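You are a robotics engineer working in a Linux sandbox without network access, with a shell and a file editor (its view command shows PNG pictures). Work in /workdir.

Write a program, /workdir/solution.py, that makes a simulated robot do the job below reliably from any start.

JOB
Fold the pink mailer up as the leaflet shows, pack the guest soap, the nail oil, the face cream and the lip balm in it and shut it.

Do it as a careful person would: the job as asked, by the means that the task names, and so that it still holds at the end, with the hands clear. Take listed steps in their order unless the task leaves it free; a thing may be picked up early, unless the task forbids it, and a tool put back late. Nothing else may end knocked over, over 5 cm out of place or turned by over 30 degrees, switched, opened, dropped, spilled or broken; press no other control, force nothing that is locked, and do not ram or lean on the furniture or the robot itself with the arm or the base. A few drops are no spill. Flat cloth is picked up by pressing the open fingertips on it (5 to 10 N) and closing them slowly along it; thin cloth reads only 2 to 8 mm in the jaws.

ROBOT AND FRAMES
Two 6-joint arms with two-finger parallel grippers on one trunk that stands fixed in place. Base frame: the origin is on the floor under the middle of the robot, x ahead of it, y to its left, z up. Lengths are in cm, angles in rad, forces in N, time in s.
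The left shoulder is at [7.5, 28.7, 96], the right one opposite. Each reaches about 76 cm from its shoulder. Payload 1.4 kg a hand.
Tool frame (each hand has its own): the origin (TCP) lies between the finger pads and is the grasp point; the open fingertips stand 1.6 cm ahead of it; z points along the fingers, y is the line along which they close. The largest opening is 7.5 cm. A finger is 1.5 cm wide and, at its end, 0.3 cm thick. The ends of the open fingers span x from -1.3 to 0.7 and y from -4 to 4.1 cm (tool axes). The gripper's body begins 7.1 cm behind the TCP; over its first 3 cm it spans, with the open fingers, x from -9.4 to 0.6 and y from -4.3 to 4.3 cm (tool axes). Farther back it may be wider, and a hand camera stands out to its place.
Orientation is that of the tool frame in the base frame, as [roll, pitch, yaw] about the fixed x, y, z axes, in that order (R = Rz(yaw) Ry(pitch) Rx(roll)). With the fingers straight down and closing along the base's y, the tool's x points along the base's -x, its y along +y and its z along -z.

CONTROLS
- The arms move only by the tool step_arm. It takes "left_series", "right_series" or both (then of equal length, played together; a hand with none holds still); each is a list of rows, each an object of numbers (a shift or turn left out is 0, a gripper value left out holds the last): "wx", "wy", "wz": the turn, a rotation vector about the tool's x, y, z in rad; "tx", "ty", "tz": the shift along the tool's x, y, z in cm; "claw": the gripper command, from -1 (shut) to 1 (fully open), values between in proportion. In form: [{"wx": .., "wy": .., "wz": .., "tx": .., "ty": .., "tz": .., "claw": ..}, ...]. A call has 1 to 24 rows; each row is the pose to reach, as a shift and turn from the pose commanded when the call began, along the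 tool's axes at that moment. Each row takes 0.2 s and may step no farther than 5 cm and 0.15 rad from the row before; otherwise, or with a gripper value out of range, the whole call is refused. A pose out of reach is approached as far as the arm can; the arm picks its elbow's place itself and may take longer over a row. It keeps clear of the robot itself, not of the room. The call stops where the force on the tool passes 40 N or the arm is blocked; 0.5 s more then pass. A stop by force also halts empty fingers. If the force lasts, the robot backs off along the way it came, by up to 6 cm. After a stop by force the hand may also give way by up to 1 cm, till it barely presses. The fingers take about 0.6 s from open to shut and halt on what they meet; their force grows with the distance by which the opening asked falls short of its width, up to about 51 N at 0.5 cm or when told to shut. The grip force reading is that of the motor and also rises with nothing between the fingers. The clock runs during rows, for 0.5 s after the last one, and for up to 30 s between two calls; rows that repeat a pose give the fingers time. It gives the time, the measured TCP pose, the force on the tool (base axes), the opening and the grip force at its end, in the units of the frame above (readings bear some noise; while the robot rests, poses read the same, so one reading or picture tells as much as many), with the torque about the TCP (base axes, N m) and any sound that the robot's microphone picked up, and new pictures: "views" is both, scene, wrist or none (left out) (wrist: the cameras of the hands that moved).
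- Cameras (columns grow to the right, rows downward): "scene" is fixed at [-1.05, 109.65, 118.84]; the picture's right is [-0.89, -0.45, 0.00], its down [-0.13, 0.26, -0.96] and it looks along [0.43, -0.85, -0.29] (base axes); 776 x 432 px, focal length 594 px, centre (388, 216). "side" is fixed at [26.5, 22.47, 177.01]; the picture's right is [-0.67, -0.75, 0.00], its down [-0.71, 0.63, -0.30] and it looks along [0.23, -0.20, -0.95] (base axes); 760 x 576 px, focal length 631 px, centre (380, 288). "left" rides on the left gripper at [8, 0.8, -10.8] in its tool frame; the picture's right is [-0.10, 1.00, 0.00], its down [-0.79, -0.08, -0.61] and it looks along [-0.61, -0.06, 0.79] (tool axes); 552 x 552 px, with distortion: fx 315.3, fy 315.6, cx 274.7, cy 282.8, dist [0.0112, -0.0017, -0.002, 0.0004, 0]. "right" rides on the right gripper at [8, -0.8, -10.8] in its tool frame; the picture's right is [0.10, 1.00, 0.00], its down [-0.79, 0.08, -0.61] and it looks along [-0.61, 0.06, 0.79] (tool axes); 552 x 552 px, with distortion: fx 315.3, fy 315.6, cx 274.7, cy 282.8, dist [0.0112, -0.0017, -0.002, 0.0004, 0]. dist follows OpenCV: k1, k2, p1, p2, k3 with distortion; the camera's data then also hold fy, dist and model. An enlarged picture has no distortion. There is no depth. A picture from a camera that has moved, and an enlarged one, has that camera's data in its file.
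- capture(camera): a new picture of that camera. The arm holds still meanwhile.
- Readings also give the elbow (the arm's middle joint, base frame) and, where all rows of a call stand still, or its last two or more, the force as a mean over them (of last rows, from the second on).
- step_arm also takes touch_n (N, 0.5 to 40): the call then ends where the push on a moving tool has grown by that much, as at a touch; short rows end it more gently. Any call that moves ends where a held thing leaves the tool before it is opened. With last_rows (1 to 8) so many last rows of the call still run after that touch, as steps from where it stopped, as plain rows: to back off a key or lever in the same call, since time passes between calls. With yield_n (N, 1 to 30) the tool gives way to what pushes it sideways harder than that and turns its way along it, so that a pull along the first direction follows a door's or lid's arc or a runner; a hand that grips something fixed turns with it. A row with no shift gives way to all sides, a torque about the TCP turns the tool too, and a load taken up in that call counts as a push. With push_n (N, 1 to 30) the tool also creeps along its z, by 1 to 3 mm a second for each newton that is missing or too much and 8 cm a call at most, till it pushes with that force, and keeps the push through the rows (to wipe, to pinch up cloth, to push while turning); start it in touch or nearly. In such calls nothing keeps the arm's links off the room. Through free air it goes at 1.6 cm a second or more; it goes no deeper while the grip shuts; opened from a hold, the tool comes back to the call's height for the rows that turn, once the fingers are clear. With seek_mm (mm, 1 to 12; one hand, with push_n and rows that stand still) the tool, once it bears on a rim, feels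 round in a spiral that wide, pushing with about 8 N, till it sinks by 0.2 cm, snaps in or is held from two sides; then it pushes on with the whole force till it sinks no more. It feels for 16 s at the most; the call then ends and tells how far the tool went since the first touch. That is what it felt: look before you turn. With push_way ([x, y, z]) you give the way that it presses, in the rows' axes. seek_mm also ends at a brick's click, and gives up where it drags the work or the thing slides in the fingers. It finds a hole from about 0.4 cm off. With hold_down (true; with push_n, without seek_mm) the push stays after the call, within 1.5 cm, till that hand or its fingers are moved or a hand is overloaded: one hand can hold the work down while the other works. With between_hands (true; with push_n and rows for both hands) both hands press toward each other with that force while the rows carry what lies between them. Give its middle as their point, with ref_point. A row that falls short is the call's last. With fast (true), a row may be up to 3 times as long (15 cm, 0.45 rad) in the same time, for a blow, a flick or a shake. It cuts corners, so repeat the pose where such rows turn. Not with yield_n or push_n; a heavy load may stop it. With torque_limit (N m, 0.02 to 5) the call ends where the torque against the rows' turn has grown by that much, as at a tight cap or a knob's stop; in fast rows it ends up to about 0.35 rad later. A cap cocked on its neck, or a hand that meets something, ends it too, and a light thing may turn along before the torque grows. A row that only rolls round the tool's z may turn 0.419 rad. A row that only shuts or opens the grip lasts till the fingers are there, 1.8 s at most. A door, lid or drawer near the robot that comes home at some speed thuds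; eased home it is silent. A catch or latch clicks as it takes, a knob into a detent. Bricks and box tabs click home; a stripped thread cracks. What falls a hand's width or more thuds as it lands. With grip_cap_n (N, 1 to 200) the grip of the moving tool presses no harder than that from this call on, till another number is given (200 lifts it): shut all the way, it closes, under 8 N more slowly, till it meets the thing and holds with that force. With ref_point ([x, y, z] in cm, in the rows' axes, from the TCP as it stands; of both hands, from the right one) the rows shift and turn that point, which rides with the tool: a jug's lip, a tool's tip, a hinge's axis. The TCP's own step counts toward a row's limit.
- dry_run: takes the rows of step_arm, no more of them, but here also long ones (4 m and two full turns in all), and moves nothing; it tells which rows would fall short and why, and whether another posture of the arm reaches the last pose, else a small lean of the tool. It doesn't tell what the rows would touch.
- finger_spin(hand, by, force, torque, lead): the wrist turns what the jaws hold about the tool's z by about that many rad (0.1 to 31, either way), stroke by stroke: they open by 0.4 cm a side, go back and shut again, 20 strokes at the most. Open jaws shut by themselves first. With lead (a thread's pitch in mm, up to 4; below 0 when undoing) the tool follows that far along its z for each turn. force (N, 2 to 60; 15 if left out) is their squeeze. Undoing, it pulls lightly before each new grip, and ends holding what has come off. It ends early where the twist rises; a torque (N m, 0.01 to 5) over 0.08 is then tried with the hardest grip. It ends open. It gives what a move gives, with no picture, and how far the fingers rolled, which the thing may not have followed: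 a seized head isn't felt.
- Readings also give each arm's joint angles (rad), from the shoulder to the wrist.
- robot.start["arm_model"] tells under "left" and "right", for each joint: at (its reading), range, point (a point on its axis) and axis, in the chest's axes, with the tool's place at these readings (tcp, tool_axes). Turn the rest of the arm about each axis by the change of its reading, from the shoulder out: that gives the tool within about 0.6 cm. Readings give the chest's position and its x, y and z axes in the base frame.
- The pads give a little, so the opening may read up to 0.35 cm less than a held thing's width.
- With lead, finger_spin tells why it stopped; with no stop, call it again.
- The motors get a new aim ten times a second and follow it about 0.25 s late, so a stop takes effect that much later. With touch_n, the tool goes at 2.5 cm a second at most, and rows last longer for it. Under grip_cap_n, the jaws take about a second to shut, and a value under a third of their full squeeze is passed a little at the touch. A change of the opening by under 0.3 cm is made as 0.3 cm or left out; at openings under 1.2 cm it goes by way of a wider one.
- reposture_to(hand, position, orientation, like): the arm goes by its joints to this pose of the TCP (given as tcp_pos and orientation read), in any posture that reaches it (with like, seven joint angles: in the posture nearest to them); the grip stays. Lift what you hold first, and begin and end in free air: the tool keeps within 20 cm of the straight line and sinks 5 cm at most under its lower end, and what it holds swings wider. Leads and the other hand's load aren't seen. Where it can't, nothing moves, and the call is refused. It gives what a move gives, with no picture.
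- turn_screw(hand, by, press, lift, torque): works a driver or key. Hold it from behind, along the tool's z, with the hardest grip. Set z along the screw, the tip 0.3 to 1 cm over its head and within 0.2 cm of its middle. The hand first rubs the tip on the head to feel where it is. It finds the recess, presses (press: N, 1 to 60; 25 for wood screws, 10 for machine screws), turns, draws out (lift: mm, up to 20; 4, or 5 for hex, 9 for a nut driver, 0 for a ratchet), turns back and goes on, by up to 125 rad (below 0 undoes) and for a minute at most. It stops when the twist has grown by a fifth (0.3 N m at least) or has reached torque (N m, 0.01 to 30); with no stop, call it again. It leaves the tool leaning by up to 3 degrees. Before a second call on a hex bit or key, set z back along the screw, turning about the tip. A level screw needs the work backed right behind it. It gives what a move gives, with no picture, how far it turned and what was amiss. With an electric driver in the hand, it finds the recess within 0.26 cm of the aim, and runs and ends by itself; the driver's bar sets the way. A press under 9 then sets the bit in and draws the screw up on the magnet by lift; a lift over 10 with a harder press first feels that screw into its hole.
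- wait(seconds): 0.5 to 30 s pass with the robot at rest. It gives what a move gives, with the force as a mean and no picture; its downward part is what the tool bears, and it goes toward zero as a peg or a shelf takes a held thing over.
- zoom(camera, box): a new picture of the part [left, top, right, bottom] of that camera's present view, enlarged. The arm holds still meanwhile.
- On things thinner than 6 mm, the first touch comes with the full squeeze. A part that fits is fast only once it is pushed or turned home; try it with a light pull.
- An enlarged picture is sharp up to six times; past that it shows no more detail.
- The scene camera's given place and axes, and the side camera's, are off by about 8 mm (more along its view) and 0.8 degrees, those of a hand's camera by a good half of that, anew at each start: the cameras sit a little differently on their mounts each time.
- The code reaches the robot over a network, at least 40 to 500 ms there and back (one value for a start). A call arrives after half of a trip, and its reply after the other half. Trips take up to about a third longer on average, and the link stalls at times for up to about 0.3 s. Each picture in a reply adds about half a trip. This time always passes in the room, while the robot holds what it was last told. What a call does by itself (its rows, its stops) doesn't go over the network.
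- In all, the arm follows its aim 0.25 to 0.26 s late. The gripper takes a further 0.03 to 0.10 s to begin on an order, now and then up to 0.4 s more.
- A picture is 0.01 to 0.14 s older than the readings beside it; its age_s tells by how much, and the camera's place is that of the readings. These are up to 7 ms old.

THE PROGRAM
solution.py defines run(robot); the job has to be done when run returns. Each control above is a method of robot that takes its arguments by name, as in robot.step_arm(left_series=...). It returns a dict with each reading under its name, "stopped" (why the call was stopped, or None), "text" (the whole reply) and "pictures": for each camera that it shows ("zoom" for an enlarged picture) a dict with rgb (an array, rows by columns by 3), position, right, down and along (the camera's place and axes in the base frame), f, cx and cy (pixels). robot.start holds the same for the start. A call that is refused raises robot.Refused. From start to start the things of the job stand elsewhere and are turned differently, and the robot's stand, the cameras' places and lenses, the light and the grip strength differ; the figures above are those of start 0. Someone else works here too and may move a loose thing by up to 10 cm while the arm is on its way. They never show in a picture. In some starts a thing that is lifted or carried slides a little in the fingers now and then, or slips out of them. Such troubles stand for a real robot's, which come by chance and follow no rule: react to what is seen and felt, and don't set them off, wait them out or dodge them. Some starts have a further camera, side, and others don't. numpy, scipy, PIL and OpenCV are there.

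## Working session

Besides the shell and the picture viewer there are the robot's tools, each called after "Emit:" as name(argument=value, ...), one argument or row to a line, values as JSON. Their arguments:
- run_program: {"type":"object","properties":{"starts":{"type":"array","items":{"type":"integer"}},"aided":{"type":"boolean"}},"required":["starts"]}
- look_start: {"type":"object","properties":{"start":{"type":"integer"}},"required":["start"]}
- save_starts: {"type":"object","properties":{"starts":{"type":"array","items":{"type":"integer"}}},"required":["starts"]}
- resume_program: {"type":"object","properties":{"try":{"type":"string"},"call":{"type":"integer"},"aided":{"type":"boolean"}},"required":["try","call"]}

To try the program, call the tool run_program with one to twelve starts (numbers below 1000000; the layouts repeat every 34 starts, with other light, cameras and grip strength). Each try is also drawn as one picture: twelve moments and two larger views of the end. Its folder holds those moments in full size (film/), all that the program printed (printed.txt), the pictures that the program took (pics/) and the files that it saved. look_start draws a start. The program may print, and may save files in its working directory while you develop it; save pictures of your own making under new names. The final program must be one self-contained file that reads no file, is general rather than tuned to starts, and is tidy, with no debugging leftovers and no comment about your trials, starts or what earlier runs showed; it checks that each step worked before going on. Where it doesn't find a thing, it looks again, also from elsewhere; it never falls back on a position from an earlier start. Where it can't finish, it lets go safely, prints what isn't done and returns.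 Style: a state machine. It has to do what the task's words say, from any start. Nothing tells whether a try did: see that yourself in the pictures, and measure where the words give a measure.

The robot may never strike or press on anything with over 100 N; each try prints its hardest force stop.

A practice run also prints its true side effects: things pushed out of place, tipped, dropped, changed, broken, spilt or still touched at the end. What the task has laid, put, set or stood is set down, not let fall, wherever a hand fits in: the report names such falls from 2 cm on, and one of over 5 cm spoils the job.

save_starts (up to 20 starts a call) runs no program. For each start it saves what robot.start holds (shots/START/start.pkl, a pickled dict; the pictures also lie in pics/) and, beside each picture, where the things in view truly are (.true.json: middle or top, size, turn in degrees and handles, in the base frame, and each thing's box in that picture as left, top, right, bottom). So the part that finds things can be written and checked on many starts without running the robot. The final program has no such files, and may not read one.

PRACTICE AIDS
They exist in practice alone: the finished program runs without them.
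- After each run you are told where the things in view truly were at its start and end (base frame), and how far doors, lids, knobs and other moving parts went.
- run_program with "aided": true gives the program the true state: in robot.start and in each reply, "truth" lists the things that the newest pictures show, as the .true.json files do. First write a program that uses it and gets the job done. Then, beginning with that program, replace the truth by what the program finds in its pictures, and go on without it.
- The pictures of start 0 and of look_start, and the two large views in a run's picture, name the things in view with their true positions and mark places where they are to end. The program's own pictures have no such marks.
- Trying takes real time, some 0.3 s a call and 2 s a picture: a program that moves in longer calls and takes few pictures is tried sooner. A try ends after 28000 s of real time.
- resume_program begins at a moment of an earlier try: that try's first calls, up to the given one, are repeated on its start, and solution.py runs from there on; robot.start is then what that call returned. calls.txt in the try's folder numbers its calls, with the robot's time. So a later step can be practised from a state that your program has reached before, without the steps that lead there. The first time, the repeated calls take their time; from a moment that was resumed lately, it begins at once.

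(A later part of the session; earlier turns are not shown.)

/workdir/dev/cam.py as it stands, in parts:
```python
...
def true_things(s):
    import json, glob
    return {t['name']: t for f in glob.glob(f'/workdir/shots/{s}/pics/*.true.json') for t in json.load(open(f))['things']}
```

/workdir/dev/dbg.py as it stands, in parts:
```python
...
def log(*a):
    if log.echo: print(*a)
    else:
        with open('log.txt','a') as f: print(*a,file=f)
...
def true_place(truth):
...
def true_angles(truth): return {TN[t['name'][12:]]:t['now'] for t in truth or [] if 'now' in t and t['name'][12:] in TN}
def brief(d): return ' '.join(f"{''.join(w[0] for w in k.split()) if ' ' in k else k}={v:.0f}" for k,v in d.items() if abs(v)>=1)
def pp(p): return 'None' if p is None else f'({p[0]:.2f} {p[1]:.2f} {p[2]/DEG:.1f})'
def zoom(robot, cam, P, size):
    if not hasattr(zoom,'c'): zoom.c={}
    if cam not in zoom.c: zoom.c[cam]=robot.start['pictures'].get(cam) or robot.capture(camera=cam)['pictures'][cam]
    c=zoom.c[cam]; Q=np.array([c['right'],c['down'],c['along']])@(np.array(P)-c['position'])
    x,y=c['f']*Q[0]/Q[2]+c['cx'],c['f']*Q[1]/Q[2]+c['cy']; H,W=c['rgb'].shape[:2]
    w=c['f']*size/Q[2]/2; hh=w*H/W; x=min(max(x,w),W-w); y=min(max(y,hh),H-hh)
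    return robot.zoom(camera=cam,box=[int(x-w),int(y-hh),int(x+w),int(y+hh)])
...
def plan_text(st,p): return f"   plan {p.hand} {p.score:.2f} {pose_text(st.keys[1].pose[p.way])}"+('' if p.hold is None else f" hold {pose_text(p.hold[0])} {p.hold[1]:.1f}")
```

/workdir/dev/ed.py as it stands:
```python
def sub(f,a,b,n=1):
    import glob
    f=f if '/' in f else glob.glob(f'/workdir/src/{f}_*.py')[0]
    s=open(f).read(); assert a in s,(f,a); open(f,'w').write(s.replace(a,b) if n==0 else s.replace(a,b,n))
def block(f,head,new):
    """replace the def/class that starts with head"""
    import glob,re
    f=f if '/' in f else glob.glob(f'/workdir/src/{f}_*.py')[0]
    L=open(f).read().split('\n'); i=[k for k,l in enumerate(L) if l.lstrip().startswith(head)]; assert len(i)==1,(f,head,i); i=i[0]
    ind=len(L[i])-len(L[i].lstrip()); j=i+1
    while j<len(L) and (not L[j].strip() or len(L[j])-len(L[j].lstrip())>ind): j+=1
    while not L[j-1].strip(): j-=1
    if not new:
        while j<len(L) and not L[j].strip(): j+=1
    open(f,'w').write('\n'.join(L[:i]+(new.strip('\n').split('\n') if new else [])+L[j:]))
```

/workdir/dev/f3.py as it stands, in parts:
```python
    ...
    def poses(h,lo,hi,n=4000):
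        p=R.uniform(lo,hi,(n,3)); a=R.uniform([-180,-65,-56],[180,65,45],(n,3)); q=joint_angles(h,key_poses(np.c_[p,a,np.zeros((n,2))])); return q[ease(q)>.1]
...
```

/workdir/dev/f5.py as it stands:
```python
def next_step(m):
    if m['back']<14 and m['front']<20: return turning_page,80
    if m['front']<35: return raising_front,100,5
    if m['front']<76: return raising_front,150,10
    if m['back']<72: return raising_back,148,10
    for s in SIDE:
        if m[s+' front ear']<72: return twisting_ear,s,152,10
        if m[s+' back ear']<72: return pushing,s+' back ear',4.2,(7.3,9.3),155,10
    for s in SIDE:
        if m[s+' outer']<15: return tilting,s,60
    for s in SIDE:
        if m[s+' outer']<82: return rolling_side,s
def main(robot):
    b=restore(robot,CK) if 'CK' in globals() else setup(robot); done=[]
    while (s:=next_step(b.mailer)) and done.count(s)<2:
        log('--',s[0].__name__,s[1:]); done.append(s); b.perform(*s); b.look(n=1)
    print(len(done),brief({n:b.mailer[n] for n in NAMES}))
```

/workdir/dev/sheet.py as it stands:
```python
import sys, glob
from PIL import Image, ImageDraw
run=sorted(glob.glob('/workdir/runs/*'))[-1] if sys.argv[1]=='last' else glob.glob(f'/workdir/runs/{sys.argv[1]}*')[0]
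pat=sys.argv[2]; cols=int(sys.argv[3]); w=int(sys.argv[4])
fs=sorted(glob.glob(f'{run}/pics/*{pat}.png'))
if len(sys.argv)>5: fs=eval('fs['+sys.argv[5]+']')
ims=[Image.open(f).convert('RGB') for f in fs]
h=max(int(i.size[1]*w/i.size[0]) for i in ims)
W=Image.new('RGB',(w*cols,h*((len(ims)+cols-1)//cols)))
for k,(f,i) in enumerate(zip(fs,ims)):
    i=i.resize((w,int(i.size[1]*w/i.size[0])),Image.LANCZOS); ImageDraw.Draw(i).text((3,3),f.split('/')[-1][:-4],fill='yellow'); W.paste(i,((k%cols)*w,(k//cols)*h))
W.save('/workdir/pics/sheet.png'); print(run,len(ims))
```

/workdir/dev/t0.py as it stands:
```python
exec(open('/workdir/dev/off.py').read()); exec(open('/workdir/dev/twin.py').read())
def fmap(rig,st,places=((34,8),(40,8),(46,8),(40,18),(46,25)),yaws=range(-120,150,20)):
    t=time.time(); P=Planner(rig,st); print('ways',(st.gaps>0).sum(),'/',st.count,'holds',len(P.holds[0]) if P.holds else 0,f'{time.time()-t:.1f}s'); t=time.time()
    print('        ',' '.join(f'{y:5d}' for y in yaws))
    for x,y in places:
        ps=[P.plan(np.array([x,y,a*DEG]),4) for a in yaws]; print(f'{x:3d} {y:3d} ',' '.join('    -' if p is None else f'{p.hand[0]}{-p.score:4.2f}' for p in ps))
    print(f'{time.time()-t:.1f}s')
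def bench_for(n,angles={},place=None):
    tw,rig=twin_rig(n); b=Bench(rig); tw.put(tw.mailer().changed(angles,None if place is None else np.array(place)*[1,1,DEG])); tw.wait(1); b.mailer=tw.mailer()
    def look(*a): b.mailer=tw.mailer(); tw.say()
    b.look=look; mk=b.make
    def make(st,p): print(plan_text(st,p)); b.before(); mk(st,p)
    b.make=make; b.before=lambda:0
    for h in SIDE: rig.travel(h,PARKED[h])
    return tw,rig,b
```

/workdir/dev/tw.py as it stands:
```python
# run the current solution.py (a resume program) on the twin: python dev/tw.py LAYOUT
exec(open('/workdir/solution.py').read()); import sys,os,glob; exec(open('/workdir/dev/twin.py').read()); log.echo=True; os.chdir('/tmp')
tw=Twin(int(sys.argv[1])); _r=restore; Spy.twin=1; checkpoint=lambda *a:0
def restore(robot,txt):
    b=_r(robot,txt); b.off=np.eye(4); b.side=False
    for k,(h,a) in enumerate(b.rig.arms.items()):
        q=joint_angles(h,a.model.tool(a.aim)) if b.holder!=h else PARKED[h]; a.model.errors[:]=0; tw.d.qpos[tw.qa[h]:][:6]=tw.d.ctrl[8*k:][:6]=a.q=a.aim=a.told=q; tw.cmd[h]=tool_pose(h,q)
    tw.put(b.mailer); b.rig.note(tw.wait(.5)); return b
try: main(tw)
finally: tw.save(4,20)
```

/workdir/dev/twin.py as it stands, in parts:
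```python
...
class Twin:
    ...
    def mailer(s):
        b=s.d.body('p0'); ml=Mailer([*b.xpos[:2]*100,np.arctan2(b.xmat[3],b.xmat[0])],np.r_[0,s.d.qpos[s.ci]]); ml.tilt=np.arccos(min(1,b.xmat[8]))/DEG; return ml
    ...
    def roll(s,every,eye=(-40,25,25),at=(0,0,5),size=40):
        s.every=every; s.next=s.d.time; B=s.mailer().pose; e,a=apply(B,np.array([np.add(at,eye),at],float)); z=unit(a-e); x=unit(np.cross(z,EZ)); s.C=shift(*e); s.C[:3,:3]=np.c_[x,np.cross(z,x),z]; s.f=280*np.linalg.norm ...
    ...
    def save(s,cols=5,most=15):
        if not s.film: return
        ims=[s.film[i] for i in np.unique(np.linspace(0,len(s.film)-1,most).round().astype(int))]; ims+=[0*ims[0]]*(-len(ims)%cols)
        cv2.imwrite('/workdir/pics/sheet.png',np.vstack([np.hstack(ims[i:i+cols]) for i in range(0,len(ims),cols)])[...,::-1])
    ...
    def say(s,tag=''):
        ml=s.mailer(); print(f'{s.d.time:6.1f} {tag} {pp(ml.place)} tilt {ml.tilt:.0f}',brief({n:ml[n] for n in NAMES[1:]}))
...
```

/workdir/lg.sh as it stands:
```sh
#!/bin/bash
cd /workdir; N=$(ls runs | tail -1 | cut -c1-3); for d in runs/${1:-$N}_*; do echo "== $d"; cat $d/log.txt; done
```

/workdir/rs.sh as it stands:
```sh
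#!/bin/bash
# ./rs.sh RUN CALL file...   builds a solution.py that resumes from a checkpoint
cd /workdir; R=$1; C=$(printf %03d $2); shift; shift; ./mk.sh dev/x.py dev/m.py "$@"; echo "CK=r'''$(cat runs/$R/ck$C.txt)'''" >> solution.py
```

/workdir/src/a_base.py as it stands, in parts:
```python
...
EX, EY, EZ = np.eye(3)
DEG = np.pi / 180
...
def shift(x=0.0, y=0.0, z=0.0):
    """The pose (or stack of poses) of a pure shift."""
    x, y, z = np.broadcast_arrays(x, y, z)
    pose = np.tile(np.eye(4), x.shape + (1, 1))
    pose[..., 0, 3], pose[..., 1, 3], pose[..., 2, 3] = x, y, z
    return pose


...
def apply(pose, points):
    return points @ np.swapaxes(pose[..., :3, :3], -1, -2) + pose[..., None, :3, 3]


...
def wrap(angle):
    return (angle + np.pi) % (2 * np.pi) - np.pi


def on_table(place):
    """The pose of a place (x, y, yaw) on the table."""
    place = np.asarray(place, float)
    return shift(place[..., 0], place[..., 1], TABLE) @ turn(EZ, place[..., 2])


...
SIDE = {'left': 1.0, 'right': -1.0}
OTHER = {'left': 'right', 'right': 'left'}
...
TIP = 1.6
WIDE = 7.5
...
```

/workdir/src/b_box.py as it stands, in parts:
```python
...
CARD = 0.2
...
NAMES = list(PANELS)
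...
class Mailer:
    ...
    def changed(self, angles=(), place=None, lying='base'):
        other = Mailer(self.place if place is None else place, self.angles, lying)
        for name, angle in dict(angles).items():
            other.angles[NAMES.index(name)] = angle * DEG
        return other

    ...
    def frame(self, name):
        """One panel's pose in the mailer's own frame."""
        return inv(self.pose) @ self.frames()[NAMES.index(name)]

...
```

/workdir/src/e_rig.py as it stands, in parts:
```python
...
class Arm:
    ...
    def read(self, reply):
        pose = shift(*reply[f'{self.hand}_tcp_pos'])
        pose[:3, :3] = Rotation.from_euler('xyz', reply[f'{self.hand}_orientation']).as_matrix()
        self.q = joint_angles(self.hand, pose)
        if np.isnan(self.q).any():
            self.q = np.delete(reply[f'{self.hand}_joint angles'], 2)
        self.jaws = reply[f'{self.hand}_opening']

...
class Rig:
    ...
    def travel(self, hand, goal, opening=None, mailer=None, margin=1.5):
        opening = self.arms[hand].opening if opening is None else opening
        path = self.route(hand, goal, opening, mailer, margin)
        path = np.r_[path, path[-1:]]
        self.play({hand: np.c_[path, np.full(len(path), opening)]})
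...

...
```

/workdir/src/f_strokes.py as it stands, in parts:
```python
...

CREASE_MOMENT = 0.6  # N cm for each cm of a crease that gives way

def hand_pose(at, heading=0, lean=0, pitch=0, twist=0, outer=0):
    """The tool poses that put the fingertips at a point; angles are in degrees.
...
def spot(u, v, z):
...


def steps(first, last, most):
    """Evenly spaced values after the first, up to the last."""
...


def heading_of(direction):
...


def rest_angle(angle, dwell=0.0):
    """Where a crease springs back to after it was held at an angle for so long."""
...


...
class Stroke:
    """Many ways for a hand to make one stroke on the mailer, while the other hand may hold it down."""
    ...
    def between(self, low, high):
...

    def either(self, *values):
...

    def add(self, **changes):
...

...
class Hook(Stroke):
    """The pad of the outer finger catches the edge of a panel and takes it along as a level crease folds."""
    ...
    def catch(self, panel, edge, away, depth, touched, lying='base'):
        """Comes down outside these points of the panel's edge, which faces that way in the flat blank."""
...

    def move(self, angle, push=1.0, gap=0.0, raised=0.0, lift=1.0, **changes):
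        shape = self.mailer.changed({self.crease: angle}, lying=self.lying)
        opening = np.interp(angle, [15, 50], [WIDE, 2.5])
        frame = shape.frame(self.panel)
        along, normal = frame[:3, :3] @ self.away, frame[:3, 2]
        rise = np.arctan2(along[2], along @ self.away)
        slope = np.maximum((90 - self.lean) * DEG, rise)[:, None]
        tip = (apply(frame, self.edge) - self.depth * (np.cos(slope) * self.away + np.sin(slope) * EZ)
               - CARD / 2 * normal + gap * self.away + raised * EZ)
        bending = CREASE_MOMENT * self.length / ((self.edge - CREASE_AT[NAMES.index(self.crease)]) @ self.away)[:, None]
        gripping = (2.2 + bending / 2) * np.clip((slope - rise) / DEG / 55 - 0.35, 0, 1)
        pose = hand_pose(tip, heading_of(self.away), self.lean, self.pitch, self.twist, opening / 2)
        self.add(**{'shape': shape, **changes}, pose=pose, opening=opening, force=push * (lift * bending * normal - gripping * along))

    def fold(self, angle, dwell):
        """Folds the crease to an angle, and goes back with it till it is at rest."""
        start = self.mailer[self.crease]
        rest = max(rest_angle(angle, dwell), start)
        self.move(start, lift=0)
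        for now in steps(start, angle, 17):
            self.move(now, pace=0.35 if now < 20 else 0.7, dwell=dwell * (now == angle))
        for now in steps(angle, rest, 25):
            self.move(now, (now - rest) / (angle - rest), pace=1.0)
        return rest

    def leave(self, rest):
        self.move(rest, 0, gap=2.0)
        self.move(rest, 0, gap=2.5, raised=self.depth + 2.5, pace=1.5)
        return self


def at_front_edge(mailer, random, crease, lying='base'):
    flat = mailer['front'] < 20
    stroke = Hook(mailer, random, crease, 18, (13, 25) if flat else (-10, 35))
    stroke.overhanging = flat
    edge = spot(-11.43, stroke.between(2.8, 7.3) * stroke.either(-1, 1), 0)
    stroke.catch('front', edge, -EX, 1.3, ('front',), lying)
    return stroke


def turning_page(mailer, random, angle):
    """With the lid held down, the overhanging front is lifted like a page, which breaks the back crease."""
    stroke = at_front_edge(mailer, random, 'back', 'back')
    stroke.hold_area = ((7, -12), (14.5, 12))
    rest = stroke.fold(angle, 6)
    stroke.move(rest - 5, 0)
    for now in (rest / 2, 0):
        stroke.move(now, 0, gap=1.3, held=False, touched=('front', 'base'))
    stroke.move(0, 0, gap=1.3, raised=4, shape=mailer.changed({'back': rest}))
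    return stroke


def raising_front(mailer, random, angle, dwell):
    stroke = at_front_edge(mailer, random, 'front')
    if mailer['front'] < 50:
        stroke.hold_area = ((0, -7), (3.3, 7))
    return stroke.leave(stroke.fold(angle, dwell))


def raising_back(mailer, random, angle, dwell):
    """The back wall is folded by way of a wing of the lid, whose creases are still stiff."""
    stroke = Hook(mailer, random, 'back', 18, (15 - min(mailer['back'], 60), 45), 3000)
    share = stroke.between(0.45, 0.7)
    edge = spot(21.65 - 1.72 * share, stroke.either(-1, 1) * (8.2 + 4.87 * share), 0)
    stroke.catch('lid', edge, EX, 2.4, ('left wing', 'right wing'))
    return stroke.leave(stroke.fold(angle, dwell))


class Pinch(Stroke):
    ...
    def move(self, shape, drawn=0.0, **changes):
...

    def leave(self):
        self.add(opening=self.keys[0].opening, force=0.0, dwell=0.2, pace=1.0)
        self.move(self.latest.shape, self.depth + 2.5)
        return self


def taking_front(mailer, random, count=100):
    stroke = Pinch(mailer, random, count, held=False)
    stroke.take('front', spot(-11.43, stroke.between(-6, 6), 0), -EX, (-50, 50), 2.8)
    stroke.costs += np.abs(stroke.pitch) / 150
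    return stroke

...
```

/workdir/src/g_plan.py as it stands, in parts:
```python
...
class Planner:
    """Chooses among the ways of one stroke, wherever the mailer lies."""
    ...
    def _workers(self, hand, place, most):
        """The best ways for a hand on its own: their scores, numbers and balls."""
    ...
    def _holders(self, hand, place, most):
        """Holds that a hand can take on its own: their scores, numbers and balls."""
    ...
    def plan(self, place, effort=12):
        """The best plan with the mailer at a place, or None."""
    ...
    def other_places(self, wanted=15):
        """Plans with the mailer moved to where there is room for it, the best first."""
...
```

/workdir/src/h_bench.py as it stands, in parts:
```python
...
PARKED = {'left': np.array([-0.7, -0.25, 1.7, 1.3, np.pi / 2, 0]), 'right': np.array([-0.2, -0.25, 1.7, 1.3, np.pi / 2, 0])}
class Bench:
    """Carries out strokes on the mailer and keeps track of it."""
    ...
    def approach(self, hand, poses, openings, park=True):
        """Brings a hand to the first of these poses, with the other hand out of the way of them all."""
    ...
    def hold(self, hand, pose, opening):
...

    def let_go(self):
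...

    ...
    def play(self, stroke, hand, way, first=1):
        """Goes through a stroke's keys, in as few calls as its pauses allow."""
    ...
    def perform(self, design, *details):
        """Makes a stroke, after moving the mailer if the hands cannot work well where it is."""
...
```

```bash
cd /workdir; ./lg.sh | grep -v 'track\|CHECK' | cut -c1-200
```

```text
== runs/030_start0
true (38.82 15.24 1.3) est (38.92 15.17 1.1) edge 26.25
-- turning_page (80,)
102s  true (35.19 8.47 0.5)  missing 6 
     fit (-0.01 0.05 0.2) 
   plan left -0.11 [-8.8,3.0,-0.2] up[-3,0,10] cam[0,10,0] hold [13.9,-2.4,0.6] up[-1,-7,7] cam[-1,-7,-7] 5.2 call 55
      62 l (39.40 8.62 0.0) [7.2] front=5 lid=17 back=56 err [-0.8 -0.  -0.1] jaw 2.55
      65 l (36.13 8.62 0.1) [3.7] front=2 lid=4 back=30 err [-0.3  0.2 -0. ] jaw 4.45
      69 l (35.18 8.68 0.0) [0.1] front=1 back=26 err [-0.1  0.   0. ] jaw 7.25
148s  true (35.26 8.62 -0.2) front=1 back=26 missing 6 
     fit (0.06 -0.01 0.2) back=1 lid=3
-- raising_front (100, 5)
   plan left -0.22 [-8.8,6.6,0.2] up[-4,0,9] cam[0,10,0] hold [1.8,-4.0,0.6] up[3,-7,7] cam[3,-6,-7] 5.3 call 75
      81 l (35.72 8.80 -3.1) [0.1] back=26 err [ 0.9 -0.3  0.4] jaw 2.46
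      84 l (35.73 8.80 -3.2) [0.1] back=26 lid=4 err [-0.   0.  -0.1] jaw 2.46
176s  true (35.81 8.75 -3.3) back=26 lid=4 missing 6 
     fit (-0.00 -0.01 0.4) tuck=1
-- raising_front (100, 5)
   plan right -0.19 [-8.8,-6.8,0.2] up[-4,0,9] cam[0,-10,0] hold [2.2,2.3,0.6] up[3,7,7] cam[2,7,-7] 5.1 call 90
      98 r (35.98 8.74 -1.8) [0.1] back=25 err [ 0.7 -0.1  0.2] jaw 2.55
      101 r (35.98 8.74 -1.8) [0.1] back=25 lid=4 err [-0.2 -0.3 -0.4] jaw 2.55
211s  true (36.06 8.68 -1.9) back=25 lid=4 missing 6 
     fit (0.04 -0.10 0.2) rbe=-1 rw=1
== runs/030_start15
true (35.44 8.72 1.5) est (34.24 8.49 1.2) edge 21.25
-- turning_page (80,)
122s  true (31.72 16.91 -0.7)  missing 6 
     fit (-0.00 0.03 -0.2) lw=2
167s  true (31.54 20.32 -4.2)  missing 6 
     fit (0.01 -0.02 -0.0) 
219s  true (30.48 20.69 -9.1)  missing 6 
     fit (-0.01 -0.07 0.2) 
   plan left -1.87 [-8.8,5.4,-0.1] up[-2,5,8] cam[-1,-9,5] hold [11.4,3.8,0.6] up[1,-7,7] cam[1,-7,-7] 3.5 call 79
   [call 82 ] left hand out of reach, approached as far as the arm can: row 7 (row 7: the arm would meet the robot's body; short by 1.2 cm and 0.052 rad)
Traceback (most recent call last):
  File "solution.py", line 1647, in run
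    try: main(robot)
         ~~~~^^^^^^^
  File "solution.py", line 1664, in main
    log('--',s[0].__name__,s[1:]); done.append(s); b.perform(*s); b.look(n=1)
                                                   ~~~~~~~~~^^^^
  File "solution.py", line 1518, in perform
    return self.make(stroke, plan)
           ~~~~~~~~~^^^^^^^^^^^^^^
  File "solution.py", line 1613, in make
    log(plan_text(st,p),'call',b.rig.robot.n); Bench.make(b,st,p)
                                               ~~~~~~~~~~^^^^^^^^
  File "solution.py", line 1402, in make
    self.approach(plan.hand, self.mailer.pose @ np.array([key.pose[plan.way] for key in stroke.keys]),
    ~~~~~~~~~~~~~^^^^^^^^^^^^^^^^^^^^^^^^^^^^^^^^^^^^^^^^^^^^^^^^^^^^^^^^^^^^^^^^^^^^^^^^^^^^^^^^^^^^^
  File "solution.py", line 1383, in approach
    self.rig.travel(hand, q[0], np.ravel(openings)[0], self.mailer)
    ~~~~~~~~~~~~~~~^^^^^^^^^^^^^^^^^^^^^^^^^^^^^^^^^^^^^^^^^^^^^^^^
  File "solution.py", line 903, in travel
    self.play({hand: np.c_[path, np.full(len(path), opening)]})
    ~~~~~~~~~^^^^^^^^^^^^^^^^^^^^^^^^^^^^^^^^^^^^^^^^^^^^^^^^^^
  File "solution.py", line 858, in play
    raise Trouble(f'a move was cut short: {self.reply["stopped"] or "out of reach"}')
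<run_path>.Trouble: a move was cut short: out of reach

== runs/030_start2
true (42.34 26.30 -5.9) est (42.12 26.82 -5.5) edge 30.5
-- turning_page (80,)
107s  true (40.00 23.60 -8.4)  missing 6 
     fit (0.10 0.02 0.2) lfe=-1
   plan right -0.49 [-8.9,-7.3,0.4] up[-3,-6,8] cam[2,-8,-5] hold [13.1,0.7,0.4] up[0,3,9] cam[1,-9,3] 5.7 call 55
      62 r (44.57 22.40 -9.1) [5.8] lid=1 back=75 front=5 err [-0.5 -0.1 -0.3] jaw 2.55
      65 r (41.50 22.88 -8.6) [3.8] back=38 front=1 err [-0.1  0.2  0.3] jaw 4.4
      69 r (40.10 23.10 -8.8) [0.2] front=1 back=36 err [ 0.1 -0.  -0.2] jaw 7.5
153s  true (39.90 23.61 -8.4) front=1 back=36 missing 6 
     fit (0.10 0.02 0.1) lid=1
-- raising_front (100, 5)
   plan right -0.45 [-8.9,-7.2,0.3] up[-2,-6,8] cam[2,-8,-6] hold [0.8,2.9,0.2] up[-1,0,10] cam[-10,0,-1] 6.6 call 75
      81 r (40.46 23.02 -7.1) [0.1] back=36 err [ 1.2 -0.4  0.2] jaw 2.5
      84 r (40.46 23.02 -7.1) [0.1] back=36 err [ 0.1 -0.2 -0.4] jaw 2.5
181s  true (40.26 23.53 -6.7) back=36 missing 6 
     fit (-0.01 -0.08 0.1) 
-- raising_front (100, 5)
   plan right -0.32 [-8.9,-7.2,0.6] up[-3,-6,8] cam[2,-8,-5] hold [0.3,2.1,0.3] up[-1,0,10] cam[-10,2,-1] 6.6 call 90
      98 r (40.70 22.96 -6.0) [0.1] back=36 err [ 1.  -0.4  0.2] jaw 2.5
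      101 r (40.70 22.94 -6.0) [0.1] back=36 err [ 0.  -0.1 -0.5] jaw 2.5
217s  true (40.50 23.45 -5.6) back=36 missing 6 
     fit (-0.09 0.04 0.4) base=1 lfe=-1 lo=-1
== runs/030_start4
true (42.24 14.58 -4.6) est (41.26 14.64 -4.7) edge 27.0
-- turning_page (80,)
103s  true (37.25 10.89 -2.8)  missing 6 
     fit (-0.06 -0.00 0.1) lfe=1 lw=1
   plan left -0.08 [-8.8,-3.0,-0.3] up[-2,0,10] cam[0,10,0] hold [11.0,-9.8,0.5] up[1,-4,9] cam[-3,9,4] 5.7 call 57
      64 l (42.61 10.70 -3.3) [5.7] front=5 back=75 lid=1 err [-0.6  0.1 -0.3] jaw 2.51
      67 l (39.56 10.85 -3.4) [3.7] front=1 back=38 err [0. 0. 0.] jaw 4.42
      71 l (38.22 10.94 -3.2) [0.1] front=1 back=36 err [ 0.1  0.1 -0.1] jaw 7.4
150s  true (37.23 11.01 -3.3) front=1 back=36 missing 6 
     fit (-0.07 0.00 -0.1) tuck=-2 lw=-2
-- raising_front (100, 5)
   plan left -0.24 [-8.8,6.6,-0.2] up[-3,0,10] cam[0,10,0] hold [1.3,-5.9,0.6] up[4,-5,8] cam[5,-6,-6] 6.6 call 77
      84 l (38.50 11.02 -4.8) [0.1] back=36 err [ 1.1 -0.3  0.2] jaw 2.46
      87 l (38.50 11.02 -4.8) [0.1] back=36 err [-0.1  0.  -0.1] jaw 2.46
187s  true (37.51 11.09 -4.9) back=36 missing 6 
     fit (-0.03 0.04 -0.2) lbe=-2 lw=1
-- raising_front (100, 5)
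   plan right -0.42 [-8.8,-3.1,0.5] up[-4,-1,9] cam[0,-10,-1] hold [2.7,6.1,0.6] up[-2,7,7] cam[-2,7,-7] 4.2 call 93
      100 r (39.34 10.58 -0.2) [0.1] back=35 err [ 0.8 -0.2  0.3] jaw 2.45
      103 r (39.34 10.59 -0.2) [0.1] back=35 err [-0.  -0.1 -0.1] jaw 2.45
216s  true (38.35 10.66 -0.3) back=35 missing 6 
     fit (-0.01 -0.07 0.2) rfe=2 rbe=3 rw=1
```

```bash
cd /workdir && python dev/sheet.py 030_start4 zoom 4 380 '[5:]' ; ls runs/030_start4/pics | grep zoom | tr '\n' ' '
```

```text
064_zoom.json 064_zoom.png 065_zoom.json 065_zoom.png 066_zoom.json 066_zoom.png 067_zoom.json 067_zoom.png 081_zoom.json 081_zoom.png 086_zoom.json 086_zoom.png 091_zoom.json 091_zoom.png 092_zoom.json 092_zoom.png 093_zoom.json 093_zoom.png 094_zoom.json 094_zoom.png 095_zoom.json 095_zoom.png 106_zoom.json 106_zoom.png 110_zoom.json 110_zoom.png 111_zoom.json 111_zoom.png 112_zoom.json 112_zoom.png 113_zoom.json 113_zoom.png 114_zoom.json 114_zoom.png 125_zoom.json 125_zoom.png 128_zoom.json 128_zoom.png 129_zoom.json 129_zoom.png 130_zoom.json 130_zoom.png 131_zoom.json 131_zoom.png 132_zoom.json 132_zoom.png Traceback (most recent call last):
  File "/workdir/dev/sheet.py", line 6, in <module>
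    if len(sys.argv)>5: fs=eval('fs['+sys.argv[5]+']')
                           ~~~~^^^^^^^^^^^^^^^^^^^^^^^
  File "<string>", line 1
    fs[[5:]]
         ^
SyntaxError: invalid syntax
```

```bash
cd /workdir && python - <<'E'
exec(open('dev/ed.py').read())
block('f','def at_front_edge','')
block('f','def turning_page','''
def front_edge(stroke):
    return spot(-11.43, stroke.between(2.8, 7.3) * stroke.either(-1, 1), 0)


def turning_page(mailer, random):
    """With the lid held down, the overhanging front is lifted like a page, which breaks the back crease.

    The fingers then take the front wall and set it down upright, which breaks its crease too.
    """
    stroke = Hook(mailer, random, 'back', 18, (11, 25), 1200)
    stroke.overhanging, stroke.hold_area = True, ((7, -12), (14.5, 12))
    stroke.catch('front', front_edge(stroke), -EX, 1.3, ('front',), 'back')
    stroke.fold(80, 0)

    def grip(back, front, opening=0.0, outer=0.0, depth=2.8, lying='back', **changes):
        shape = mailer.changed({'back': back, 'front': front}, lying=lying)
        pose = hand_pose(stroke.edge + depth * EX, heading_of(-EX), 90, stroke.pitch, stroke.twist, outer)
        stroke.add(shape=shape, pose=shape.frame('front') @ pose, opening=opening, **changes)

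    grip(80, 0, 2.5, 1.1, behind=6)
    grip(80, 0, dwell=5)
    grip(58, 30, force=0.0)
    grip(35, 55)
    grip(0, 90, held=False)
    grip(35, 115, lying='base', dwell=6)
    grip(35, 80, lying='base')
    grip(35, 62, 4.5, lying='base', pace=1.0)
    stroke.latest.pose = stroke.keys[-2].pose
    stroke.add(pose=stroke.latest.pose @ shift(z=-5))
    return stroke
''')
block('f','def raising_front','''
def raising_front(mailer, random, angle, dwell):
    stroke = Hook(mailer, random, 'front', 18, (-15, 30))
    stroke.catch('front', front_edge(stroke), -EX, 1.3, ('front',))
    stroke.fold(angle, dwell)
    return stroke.leave()
''')
sub('f',"""('left wing', 'right wing'))
    return stroke.leave(stroke.fold(angle, dwell))""","""('left wing', 'right wing'))
    stroke.fold(angle, dwell)
    return stroke.leave()""")
block('f','def fold(self','''
    def fold(self, angle, dwell):
        start = self.mailer[self.crease]
        self.move(start, lift=0)
        for now in steps(start, angle, 17):
            self.move(now, pace=0.35 if now < 20 else 0.7, dwell=dwell * (now == angle))
''')
block('f','def leave(self, rest','''
    def leave(self):
        """Goes back with the panel till it is at rest, and off it."""
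        angle = self.latest.shape[self.crease]
        rest = max(rest_angle(angle, self.latest.dwell), self.mailer[self.crease])
        for now in steps(angle, rest, 25):
            self.move(now, (now - rest) / (angle - rest), pace=1.0)
        self.move(rest, 0, gap=2.0)
        self.move(rest, 0, gap=2.5, raised=self.depth + 2.5, pace=1.5)
        return self
''')
sub('f',"gripping = (2.2 + bending / 2)","gripping = (3.0 + bending / 2)")
sub('f',"CREASE_MOMENT = 0.6","CREASE_MOMENT = 0.9")
sub('/workdir/dev/f5.py',"""    if m['back']<14 and m['front']<20: return turning_page,80
    if m['front']<35: return raising_front,100,5
""","""    if m['front']<20: return turning_page,
""")
E
cat > /tmp/a.py <<'E'
exec(open('/workdir/dev/t0.py').read())
n=int(sys.argv[1]); tw,rig,b=bench_for(n); tw.say(); t=time.time()
st=turning_page(b.mailer,rig.random); P=Planner(rig,st); print((st.gaps>0).sum(),len(P.holds[0]),'edge',-rig.room.depth[0,70],-rig.room.depth[0,100])
for p in P.other_places()[:8]: print(pp(p.place),plan_text(st,p))
print(time.time()-t)
b.before=lambda:tw.roll(2,(-15,45,15),(3,0,8),48)
b.perform(turning_page); b.look(); print(time.time()-t); tw.film=tw.film[3:]; tw.save(5,15)
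E
(timeout 550 python /tmp/a.py 18 > /tmp/a4.txt 2>&1 &) ; timeout 550 python /tmp/a.py 15 > /tmp/a15.txt 2>&1; sleep 5; timeout 200 python /tmp/a.py 4;  cut -c1-190 /tmp/a4.txt | tail -50; echo; cut -c1-190 /tmp/a15.txt | tail -50
```

```text
   6.2  (42.20 14.60 -5.0) tilt 0 
773 3170 edge 26.5 28.45000000000001
(35.56 11.87 6.5)    plan right -0.40 [-8.8,-4.8,0.3] up[-3,-4,9] cam[1,-9,-4] hold [12.6,3.6,0.6] up[0,7,8] cam[0,8,-7] 5.6
(35.03 12.27 4.6)    plan right -0.46 [-8.8,-5.3,0.0] up[-3,-3,9] cam[1,-9,-3] hold [12.6,3.6,0.6] up[0,7,8] cam[0,8,-7] 5.6
(34.96 12.43 2.2)    plan right -0.48 [-8.8,-6.3,0.2] up[-3,-3,9] cam[1,-10,-3] hold [12.6,3.6,0.6] up[0,7,8] cam[0,8,-7] 5.6
(34.98 10.53 5.9)    plan right -0.51 [-8.8,-5.8,0.2] up[-3,-3,9] cam[1,-10,-3] hold [12.6,3.6,0.6] up[0,7,8] cam[0,8,-7] 5.6
(34.87 11.14 4.1)    plan right -0.53 [-8.8,-5.8,0.2] up[-3,-3,9] cam[1,-10,-3] hold [12.6,3.6,0.6] up[0,7,8] cam[0,8,-7] 5.6
(36.08 9.88 -2.3)    plan right -0.57 [-8.8,-6.1,0.0] up[-3,-2,9] cam[1,-10,-2] hold [13.5,4.2,0.6] up[-1,7,7] cam[-1,7,-7] 5.7
(36.29 10.69 -4.5)    plan right -0.57 [-8.8,-6.1,0.0] up[-3,-2,9] cam[1,-10,-2] hold [13.5,4.2,0.6] up[-1,7,7] cam[-1,7,-7] 5.7
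(35.83 9.70 -0.8)    plan right -0.64 [-8.8,-6.8,-0.1] up[-3,-2,9] cam[1,-10,-2] hold [13.5,4.2,0.6] up[-1,7,7] cam[-1,7,-7] 5.7
4.768364429473877
  18.9  (37.86 13.49 -0.5) tilt 0 
   plan right -0.49 [-8.9,-3.8,-0.1] up[-2,-6,8] cam[1,-8,-6] hold [14.0,-0.0,0.6] up[0,6,8] cam[1,8,-6] 5.7
  68.6  (37.89 13.69 0.6) tilt 0 front=62 back=38 lid=-1
16.809126377105713
   6.4  (33.60 25.70 9.0) tilt 0 
773 3170 edge 20.0 18.95000000000001
32.971423864364624
Traceback (most recent call last):
  File "/tmp/a.py", line 7, in <module>
    b.perform(turning_page); b.look(); print(time.time()-t); tw.film=tw.film[3:]; tw.save(5,15)
    ~~~~~~~~~^^^^^^^^^^^^^^
  File "/workdir/src/h_bench.py", line 164, in perform
    raise Trouble('the hands cannot get at the mailer')
Trouble: the hands cannot get at the mailer

   6.8  (35.40 8.70 1.0) tilt 0 
773 3170 edge 22.0 22.75000000000001
(33.04 7.93 -19.8)    plan left -0.92 [-8.8,-3.3,-0.2] up[-2,2,10] cam[0,-10,2] hold [14.3,-1.7,0.6] up[3,-7,7] cam[3,-6,-7] 6.7
(32.78 7.27 -20.8)    plan left -0.93 [-8.8,-2.9,-0.3] up[-2,1,10] cam[0,-10,1] hold [13.4,-7.9,0.6] up[-1,-6,8] cam[-2,-8,-6] 5.1
(33.07 8.48 -16.0)    plan left -1.06 [-8.8,-3.3,-0.2] up[-2,2,10] cam[0,-10,2] hold [14.3,-1.7,0.6] up[3,-7,7] cam[3,-6,-7] 6.7
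(32.80 9.34 -20.6)    plan left -1.20 [-8.8,-2.9,-0.3] up[-2,1,10] cam[0,-10,1] hold [13.4,-7.9,0.6] up[-1,-6,8] cam[-2,-8,-6] 5.1
(32.68 7.95 -22.3)    plan left -1.24 [-8.8,-2.9,-0.3] up[-2,1,10] cam[0,-10,1] hold [13.4,-7.9,0.6] up[-1,-6,8] cam[-2,-8,-6] 5.1
(32.65 8.45 -19.2)    plan left -1.25 [-8.8,-2.9,-0.3] up[-2,1,10] cam[0,-10,1] hold [13.5,-11.4,0.4] up[0,-3,9] cam[1,-9,-3] 5.0
(32.81 6.66 -23.1)    plan left -1.28 [-8.8,-3.4,-0.3] up[-2,1,10] cam[0,-10,1] hold [13.4,-7.9,0.6] up[-1,-6,8] cam[-2,-8,-6] 5.1
(33.12 11.63 16.9)    plan left -1.35 [-8.8,3.4,-0.2] up[-3,1,10] cam[0,10,-1] hold [13.6,-9.8,0.6] up[0,-7,8] cam[0,-8,-7] 6.2
40.474342584609985
  19.7  (34.43 7.69 -4.1) tilt 0 
  28.4  (33.24 7.26 -9.9) tilt 0 
  37.3  (33.11 7.57 -11.7) tilt 0 
   plan right -1.47 [-8.8,-2.9,-0.2] up[-2,-4,9] cam[1,-9,-4] hold [13.6,8.0,0.6] up[1,7,7] cam[1,7,-7] 6.2
  87.9  (33.09 7.60 -10.7) tilt 0 front=63 back=37 lid=-1
194.2910270690918
```

```bash
cd /workdir && cat > /tmp/c.py <<'E'
exec(open('/workdir/dev/t0.py').read())
for n in range(23):
    try: T=true_things(n)
    except Exception as e: continue
    l=[k for k in T if 'leaflet' in k.lower()]; m=T['pink mailer']
    print(n,np.round(m['centre'][:2]),round(wrap((m['yaw']+90)*DEG)/DEG),[(np.round(T[k]['centre'][:2]).tolist(),T[k].get('yaw')) for k in l][:1],end=' | ' if n%2==0 else '\n')
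print()
tw,rig,b=bench_for(18)
st=turning_page(b.mailer,rig.random); P=Planner(rig,st)
yaws=range(-70,80,10); print('    ',' '.join(f'{y:9d}' for y in yaws))
for y in (0,8,16,24,32):
    row=[]
    for a in yaws:
        x=20-2.5+11.43*np.cos(a*DEG)+6*abs(np.sin(a*DEG)); p=np.array([x,y,a*DEG]); w=[P._workers(h,p,4) for h in SIDE]; hs=[np.isfinite(P._holders(h,p,100)[0]).any() for h in ('right','left')]
        row.append('/'.join('   -' if not k else f'{-k[0][0]:3.1f}'+(' ' if h else 'x') for k,h in zip(w,hs)))
    print(f'{y:4d}',' '.join(row))
E
timeout 300 python /tmp/c.py
```

```text
0 [39. 15.] 1 [] | 1 [41. 19.] 1 []
2 [42. 26.] -6 [] | 3 [46. 23.] 8 []
4 [42. 15.] -5 [] | 5 [48. 16.] -52 []
6 [39. 12.] 35 [] | 7 [45. 10.] 41 []
8 [49. 15.] 74 [] | 9 [41. 20.] -1 []
10 [44. 32.] 24 [] | 11 [49. 16.] 8 []
12 [43.  6.] -17 [] | 13 [52. 31.] 116 []
14 [45. 19.] 44 [] | 15 [35.  9.] 1 []
16 [38. 14.] -14 [] | 17 [36. 29.] 30 []
18 [34. 26.] 9 [] | 19 [38. 25.] -11 []
20 [43. 31.] -2 [] | 21 [44. 26.] 5 []
22 [47. 33.] -90 [] | 
           -70       -60       -50       -40       -30       -20       -10         0        10        20        30        40        50        60        70
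   0    -/   -    -/   -    -/   -    -/   -    -/   -    -/   -    -/   -    -/   -    -/   -    -/   -    -/   -    -/   -    -/   -    -/   -    -/   -
   8    -/   -    -/   -    -/   -    -/   -    -/   -    -/   -    -/   -    -/   -    -/   -    -/   -    -/   -    -/   -    -/   -    -/   -    -/   -
  16    -/   -    -/   -    -/   -    -/   -    -/   -    -/   -    -/   -    -/   -    -/   -    -/   -    -/   -    -/   -    -/   -    -/   -    -/   -
  24    -/   -    -/   -    -/   -    -/   -    -/   -    -/   -    -/   -    -/   -    -/   -    -/   -    -/   -    -/   -    -/   -    -/   -    -/   -
  32    -/   -    -/   -    -/   -    -/   -    -/   -    -/   -    -/   -    -/   -    -/   -    -/   -    -/   -    -/   -    -/   -    -/   -    -/   -
```

```bash
cd /workdir
cat > dev/f6.py <<'E'
def probing(mailer,random,what,H,lean,pace,angle):
    st=Stroke(mailer,random,400); pitch,twist=st.between(-25,25),st.either(0,180); st.costs+=np.abs(pitch)/60
    if what=='page': crease,panel,lying,edge,away='back','front','back',front_edge(st),-EX; st.hold_area=((7,-12),(13,12))
    else: crease=panel='left front ear'; lying='base'; edge=spot(st.between(-8.8,-7.2),14.22,0); away=EY
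    def move(now,f,gap=0.,up=0.,**k):
        shape=mailer.changed({crease:now},lying=lying); tip=apply(shape.frame(panel),edge)-CARD/2*EZ+gap*away+up*EZ
        st.add(shape=shape,pose=hand_pose(tip,heading_of(away),lean,pitch,twist,WIDE/2),opening=WIDE,force=-f[0]*away+f[1]*EZ,touched=NAMES,**k)
    move(0,(0,0),.7,2.5); move(0,(0,0),.7,0,pace=.7); move(0,(0,-2.5),.7); move(0,(1.5,-2.5),pace=.4); move(0,(H,-2.5),pace=.8); move(0,(H,0),pace=pace)
    move(angle,(H,.5),pace=pace,dwell=.1); move(0,(H,0),pace=.8); move(0,(0,0),pace=1.5); move(0,(0,0),.7,2.5)
    return st
def main(robot):
    b=restore(robot,CK); rig=b.rig
    def follow(hand,poses,openings,forces=(0,0,0)):
        Bench.follow(b,hand,poses,openings,forces)
        if not b.watch: return
        tip=(poses[-1]@[0,0,TIP,1])[:3]; T=zoom(rig.robot,'scene',tip,22)['truth']; p=true_place(T); follow.A=true_angles(T)
        if np.abs(forces[-1]).max()>0: log('   ',rig.robot.n,follow.tag,brief(follow.A),'err',np.round(((b.rig.arms[hand].pose@[0,0,TIP,1])[:3]-tip)@b.mailer.pose[:3,:3],1))
        elif p is not None: P=b.off@on_table(p); follow.place=np.array([*P[:2,3],np.arctan2(P[1,0],P[0,0])])
    b.follow=follow; follow.place=b.mailer.place; b.watch=1
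    for what,angle in (('page',12),('ear',13)):
        S=lambda *a: probing(b.mailer,np.random.default_rng(3),what,*a,angle)
        st=S(7,6,.4); P=Planner(rig,st); p=P.plan(b.mailer.place)
        if p is None: log(what,'no plan'); continue
        log(plan_text(st,p)); b.hold(OTHER[p.hand],*p.hold); b.approach(p.hand,b.mailer.pose@st.keys[0].pose[p.way][None],WIDE)
        for H,lean,pace in itertools.product((4,7),(6,15),(.3,1.5)):
            follow.tag=(H,lean,pace); b.play(S(H,lean,pace),p.hand,p.way); d=follow.place-b.mailer.place; b.mailer=b.mailer.changed(place=follow.place)
            if np.abs(d*[1,1,15]).max()>.25 or brief(follow.A): log('      moved',pp(d),brief(follow.A))
        b.let_go()
        for h in (p.hand,OTHER[p.hand]): rig.travel(h,PARKED[h],mailer=b.mailer)
E
./rs.sh 013_start4 43 dev/f6.py; timeout 550 python dev/tw.py 4 2>&1 | cut -c1-170 | tail -32; ls runs/030_start{0,2}/ck*
```

```text
   plan left -0.11 [-8.4,4.9,0.4] up[-1,0,10] cam[0,-10,0] hold [9.6,2.0,0.6] up[-3,-6,7] cam[-4,-7,-7] 5.6
    6 (4, 6, 0.3) front=6 back=9 err [0.1 0.1 0.1]
    10 (4, 6, 1.5) front=6 back=10 err [0.1 0.1 0.1]
    15 (4, 15, 0.3)  err [ 3.6 -0.2  1.8]
    19 (4, 15, 1.5)  err [ 3.6 -0.2  1.8]
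    24 (7, 6, 0.3) front=10 back=8 err [0.2 0.1 0.2]
    28 (7, 6, 1.5) front=9 back=9 err [0.2 0.1 0.2]
    33 (7, 15, 0.3)  err [ 6.  -0.2  3.3]
    37 (7, 15, 1.5)  err [ 6.1 -0.2  3.4]
   plan left -0.00 [-7.4,11.2,0.4] up[0,1,10] cam[-10,0,0] hold [-4.8,-8.9,0.5] up[-4,3,9] cam[-7,6,-5] 5.3
    47 (4, 6, 0.3) lfe=14 err [ 0.  -0.   0.1]
    51 (4, 6, 1.5) lfe=14 err [ 0.  -0.   0.2]
    55 (4, 15, 0.3) lfe=13 err [ 0.  -0.   0.1]
    59 (4, 15, 1.5) lfe=14 err [ 0.  -0.1  0.2]
    63 (7, 6, 0.3) lfe=18 err [-0.  -0.1  0.2]
      moved (-0.01 -0.01 0.1) lfe=4
    67 (7, 6, 1.5) lfe=21 err [ 0.  -0.3  0.4]
      moved (-0.00 -0.01 0.0) lfe=7
    71 (7, 15, 0.3) lfe=27 err [-0.1 -0.7  0.5]
      moved (-0.01 -0.07 0.1) lfe=13
    75 (7, 15, 1.5) lfe=33 err [-0.  -1.1  0.6]
      moved (0.01 -0.10 0.1) lfe=19
runs/030_start0/ck044.txt
runs/030_start0/ck055.txt
runs/030_start0/ck075.txt
runs/030_start0/ck090.txt
runs/030_start0/ck107.txt
runs/030_start2/ck044.txt
runs/030_start2/ck055.txt
runs/030_start2/ck075.txt
runs/030_start2/ck090.txt
runs/030_start2/ck107.txt
```

Emit:
resume_program(
  try="013_start4",
  call=43,
  aided=true,
)

```text
start 4: the program ran to its end; ended at 206 s after 64 calls; force stops 0; side effects: gift is still touched; gift left front ear is still touched; picture: runs/031_start4/film.png
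truly, at the start (base frame, cm): pink mailer middle [42.2, 14.6, 74.1], turned -95.0 degrees; guest soap middle [43.9, -30.7, 75.6], turned 105.0 degrees; pink mailer inside top [42.6, 14.6, 74.3], turned -95.0 degrees; nail oil middle [51.5, -20.0, 75.8], turned 105.0 degrees; face cream middle [41.7, -22.2, 75.9], turned 105.0 degrees; lip balm middle [53.7, -28.4, 75.4], turned 105.0 degrees; pink mailer front wall middle [33.7, 15.3, 74.1], turned to 0.0 degrees (shut 90.0, open 0.0); pink mailer right front ear middle [32.9, 3.8, 74.1], turned to -0.0 degrees (shut 90.0, open 0.0); pink mailer right outer wall middle [41.3, 2.4, 74.1], turned to -0.0 degrees (shut 90.0, open 0.0); pink mailer right wall top middle [41.0, -0.9, 74.1], turned to 0.0 degrees (shut 90.0, open 0.0); pink mailer left front ear middle [34.8, 26.7, 74.1], turned to -0.0 degrees (shut 90.0, open 0.0); pink mailer right inner wall middle [40.7, -4.0, 74.1], turned to 0.0 degrees (shut 90.0, open 0.0); pink mailer back wall middle [50.8, 13.9, 74.1], turned to -0.0 degrees (shut 90.0, open 0.0); pink mailer right back ear middle [49.7, 2.5, 74.1], turned to 0.0 degrees (shut 90.0, open 0.0); pink mailer left outer wall middle [43.2, 26.8, 74.1], turned to -0.0 degrees (shut 90.0, open 0.0); pink mailer left wall top middle [43.5, 30.0, 74.1], turned to 0.0 degrees (shut 90.0, open 0.0)
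truly, at the end (base frame, cm): pink mailer middle [42.6, 14.6, 74.1], turned -95.0 degrees; guest soap middle [43.9, -30.7, 75.6], turned 105.0 degrees; pink mailer inside top [43.0, 14.6, 74.3], turned -95.0 degrees; nail oil middle [51.5, -20.0, 75.8], turned 105.0 degrees; face cream middle [41.7, -22.2, 75.9], turned 105.0 degrees; lip balm middle [53.7, -28.4, 75.4], turned 105.0 degrees; pink mailer left front ear middle [35.2, 26.8, 74.4], turned to 6.4 degrees (shut 90.0, open 0.0); pink mailer right front ear middle [33.2, 3.9, 74.2], turned to 0.0 degrees (shut 90.0, open 0.0); pink mailer right outer wall middle [41.5, 2.4, 74.2], turned to 0.8 degrees (shut 90.0, open 0.0); pink mailer left outer wall middle [43.7, 26.8, 74.2], turned to 0.8 degrees (shut 90.0, open 0.0); pink mailer right wall top middle [41.2, -0.8, 74.2], turned to 0.0 degrees (shut 90.0, open 0.0); pink mailer left wall top middle [44.0, 30.1, 74.2], turned to -0.0 degrees (shut 90.0, open 0.0); pink mailer front wall middle [34.1, 15.4, 74.2], turned to 0.0 degrees (shut 90.0, open 0.0); pink mailer left inner wall middle [44.2, 33.2, 74.3], turned to -0.0 degrees (shut 90.0, open 0.0); pink mailer right inner wall middle [41.0, -4.0, 74.3], turned to -0.0 degrees (shut 90.0, open 0.0); pink mailer right back ear middle [50.0, 2.4, 74.2], turned to 0.0 degrees (shut 90.0, open 0.0)
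truly, parts that move: pink mailer front wall turns from 90 (shut) to 0 (open) degrees: 0 at the start, -0.1 to 4.4 on the way, 0 at the end; pink mailer right front ear turns from 90 (shut) to 0 (open) degrees: -0 at the start, -0 to -0 on the way, 0 at the end; pink mailer right outer wall turns from 90 (shut) to 0 (open) degrees: -0 at the start, -0 to 0.9 on the way, 0.8 at the end; pink mailer right wall top turns from 90 (shut) to 0 (open) degrees: 0 at the start, 0 to 0 on the way, 0 at the end; pink mailer left front ear turns from 90 (shut) to 0 (open) degrees: -0 at the start, -0 to 17.4 on the way, 6.4 at the end; pink mailer right inner wall turns from 90 (shut) to 0 (open) degrees: 0 at the start, 0 to 0 on the way, -0 at the end; pink mailer back wall turns from 90 (shut) to 0 (open) degrees: -0 at the start, -0 to 11.3 on the way, 0 at the end; pink mailer right back ear turns from 90 (shut) to 0 (open) degrees: 0 at the start, 0 to 0 on the way, 0 at the end
penings, len(q))]})
    ~~~~~~~~~~~~~^^^^^^^^^^^^^^^^^^^^^^^^^^^^^^^^^^^^^^^^^^^^^^^^^^^^^^^^^^^^^^^^^^^^^^^^^^^^^^^^^
  File "solution.py", line 858, in play
    raise Trouble(f'a move was cut short: {self.reply["stopped"] or "out of reach"}')
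<run_path>.Trouble: a move was cut short: out of reach
```

```bash
cd /workdir; ./lg.sh | cut -c1-200
```

```text
== runs/031_start4
   plan left -0.11 [-8.4,4.9,0.4] up[-1,0,10] cam[0,-10,0] hold [9.6,2.0,0.6] up[-3,-6,7] cam[-4,-7,-7] 5.6
    7 (4, 6, 0.3)  err [ 3.5 -0.1  1.2]
    11 (4, 6, 1.5)  err [ 3.4 -0.2  1.3]
    16 (4, 15, 0.3)  err [ 3.4 -0.1  1.7]
    20 (4, 15, 1.5)  err [ 3.4 -0.1  1.7]
    25 (7, 6, 0.3)  err [ 6.1 -0.3  2.4]
    29 (7, 6, 1.5) back=11 front=4 lo=1 err [0.4 0.1 0.2]
      moved (0.07 0.00 -0.1) front=1
    34 (7, 15, 0.3) back=11 front=4 lo=2 err [0.4 0.2 0.2]
      moved (0.06 -0.00 0.2) front=1
    38 (7, 15, 1.5)  err [ 5.6 -0.3  3. ]
   plan left -0.00 [-7.4,11.2,0.4] up[0,1,10] cam[-10,0,0] hold [-4.8,-8.9,0.5] up[-4,3,9] cam[-7,6,-5] 5.3
    49 (4, 6, 0.3) lfe=14 err [-0.3 -0.2 -0. ]
      moved (0.02 0.00 0.1) lfe=1
    53 (4, 6, 1.5) lfe=15 err [-0.2 -0.2 -0. ]
      moved (0.00 0.00 0.0) lfe=2
    57 (4, 15, 0.3) lfe=15 err [-0.2 -0.2 -0. ]
      moved (0.00 0.00 0.0) lfe=3
    61 (4, 15, 1.5) lfe=17 err [-0.3 -0.4  0. ]
      moved (0.00 0.00 0.0) lfe=4
   [call 64 ] left hand out of reach, approached as far as the arm can: row 17 (row 17: the arm would meet the other arm; short by 0.3 cm and 0.0 rad)
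Traceback (most recent call last):
  File "solution.py", line 1659, in run
    try: main(robot)
         ~~~~^^^^^^^
  File "solution.py", line 1714, in main
    follow.tag=(H,lean,pace); b.play(S(H,lean,pace),p.hand,p.way); d=follow.place-b.mailer.place; b.mailer=b.mailer.changed(place=follow.place)
                              ~~~~~~^^^^^^^^^^^^^^^^^^^^^^^^^^^^^
  File "solution.py", line 1427, in play
    self.follow(hand, self.mailer.pose @ poses, openings, forces @ self.mailer.pose[:3, :3].T)
    ~~~~~~~~~~~^^^^^^^^^^^^^^^^^^^^^^^^^^^^^^^^^^^^^^^^^^^^^^^^^^^^^^^^^^^^^^^^^^^^^^^^^^^^^^^
  File "solution.py", line 1702, in follow
    Bench.follow(b,hand,poses,openings,forces)
    ~~~~~~~~~~~~^^^^^^^^^^^^^^^^^^^^^^^^^^^^^^
  File "solution.py", line 1385, in follow
    self.rig.play({hand: np.c_[q + yielding(hand, q, forces), np.broadcast_to(openings, len(q))]})
    ~~~~~~~~~~~~~^^^^^^^^^^^^^^^^^^^^^^^^^^^^^^^^^^^^^^^^^^^^^^^^^^^^^^^^^^^^^^^^^^^^^^^^^^^^^^^^^
  File "solution.py", line 858, in play
    raise Trouble(f'a move was cut short: {self.reply["stopped"] or "out of reach"}')
<run_path>.Trouble: a move was cut short: out of reach
```

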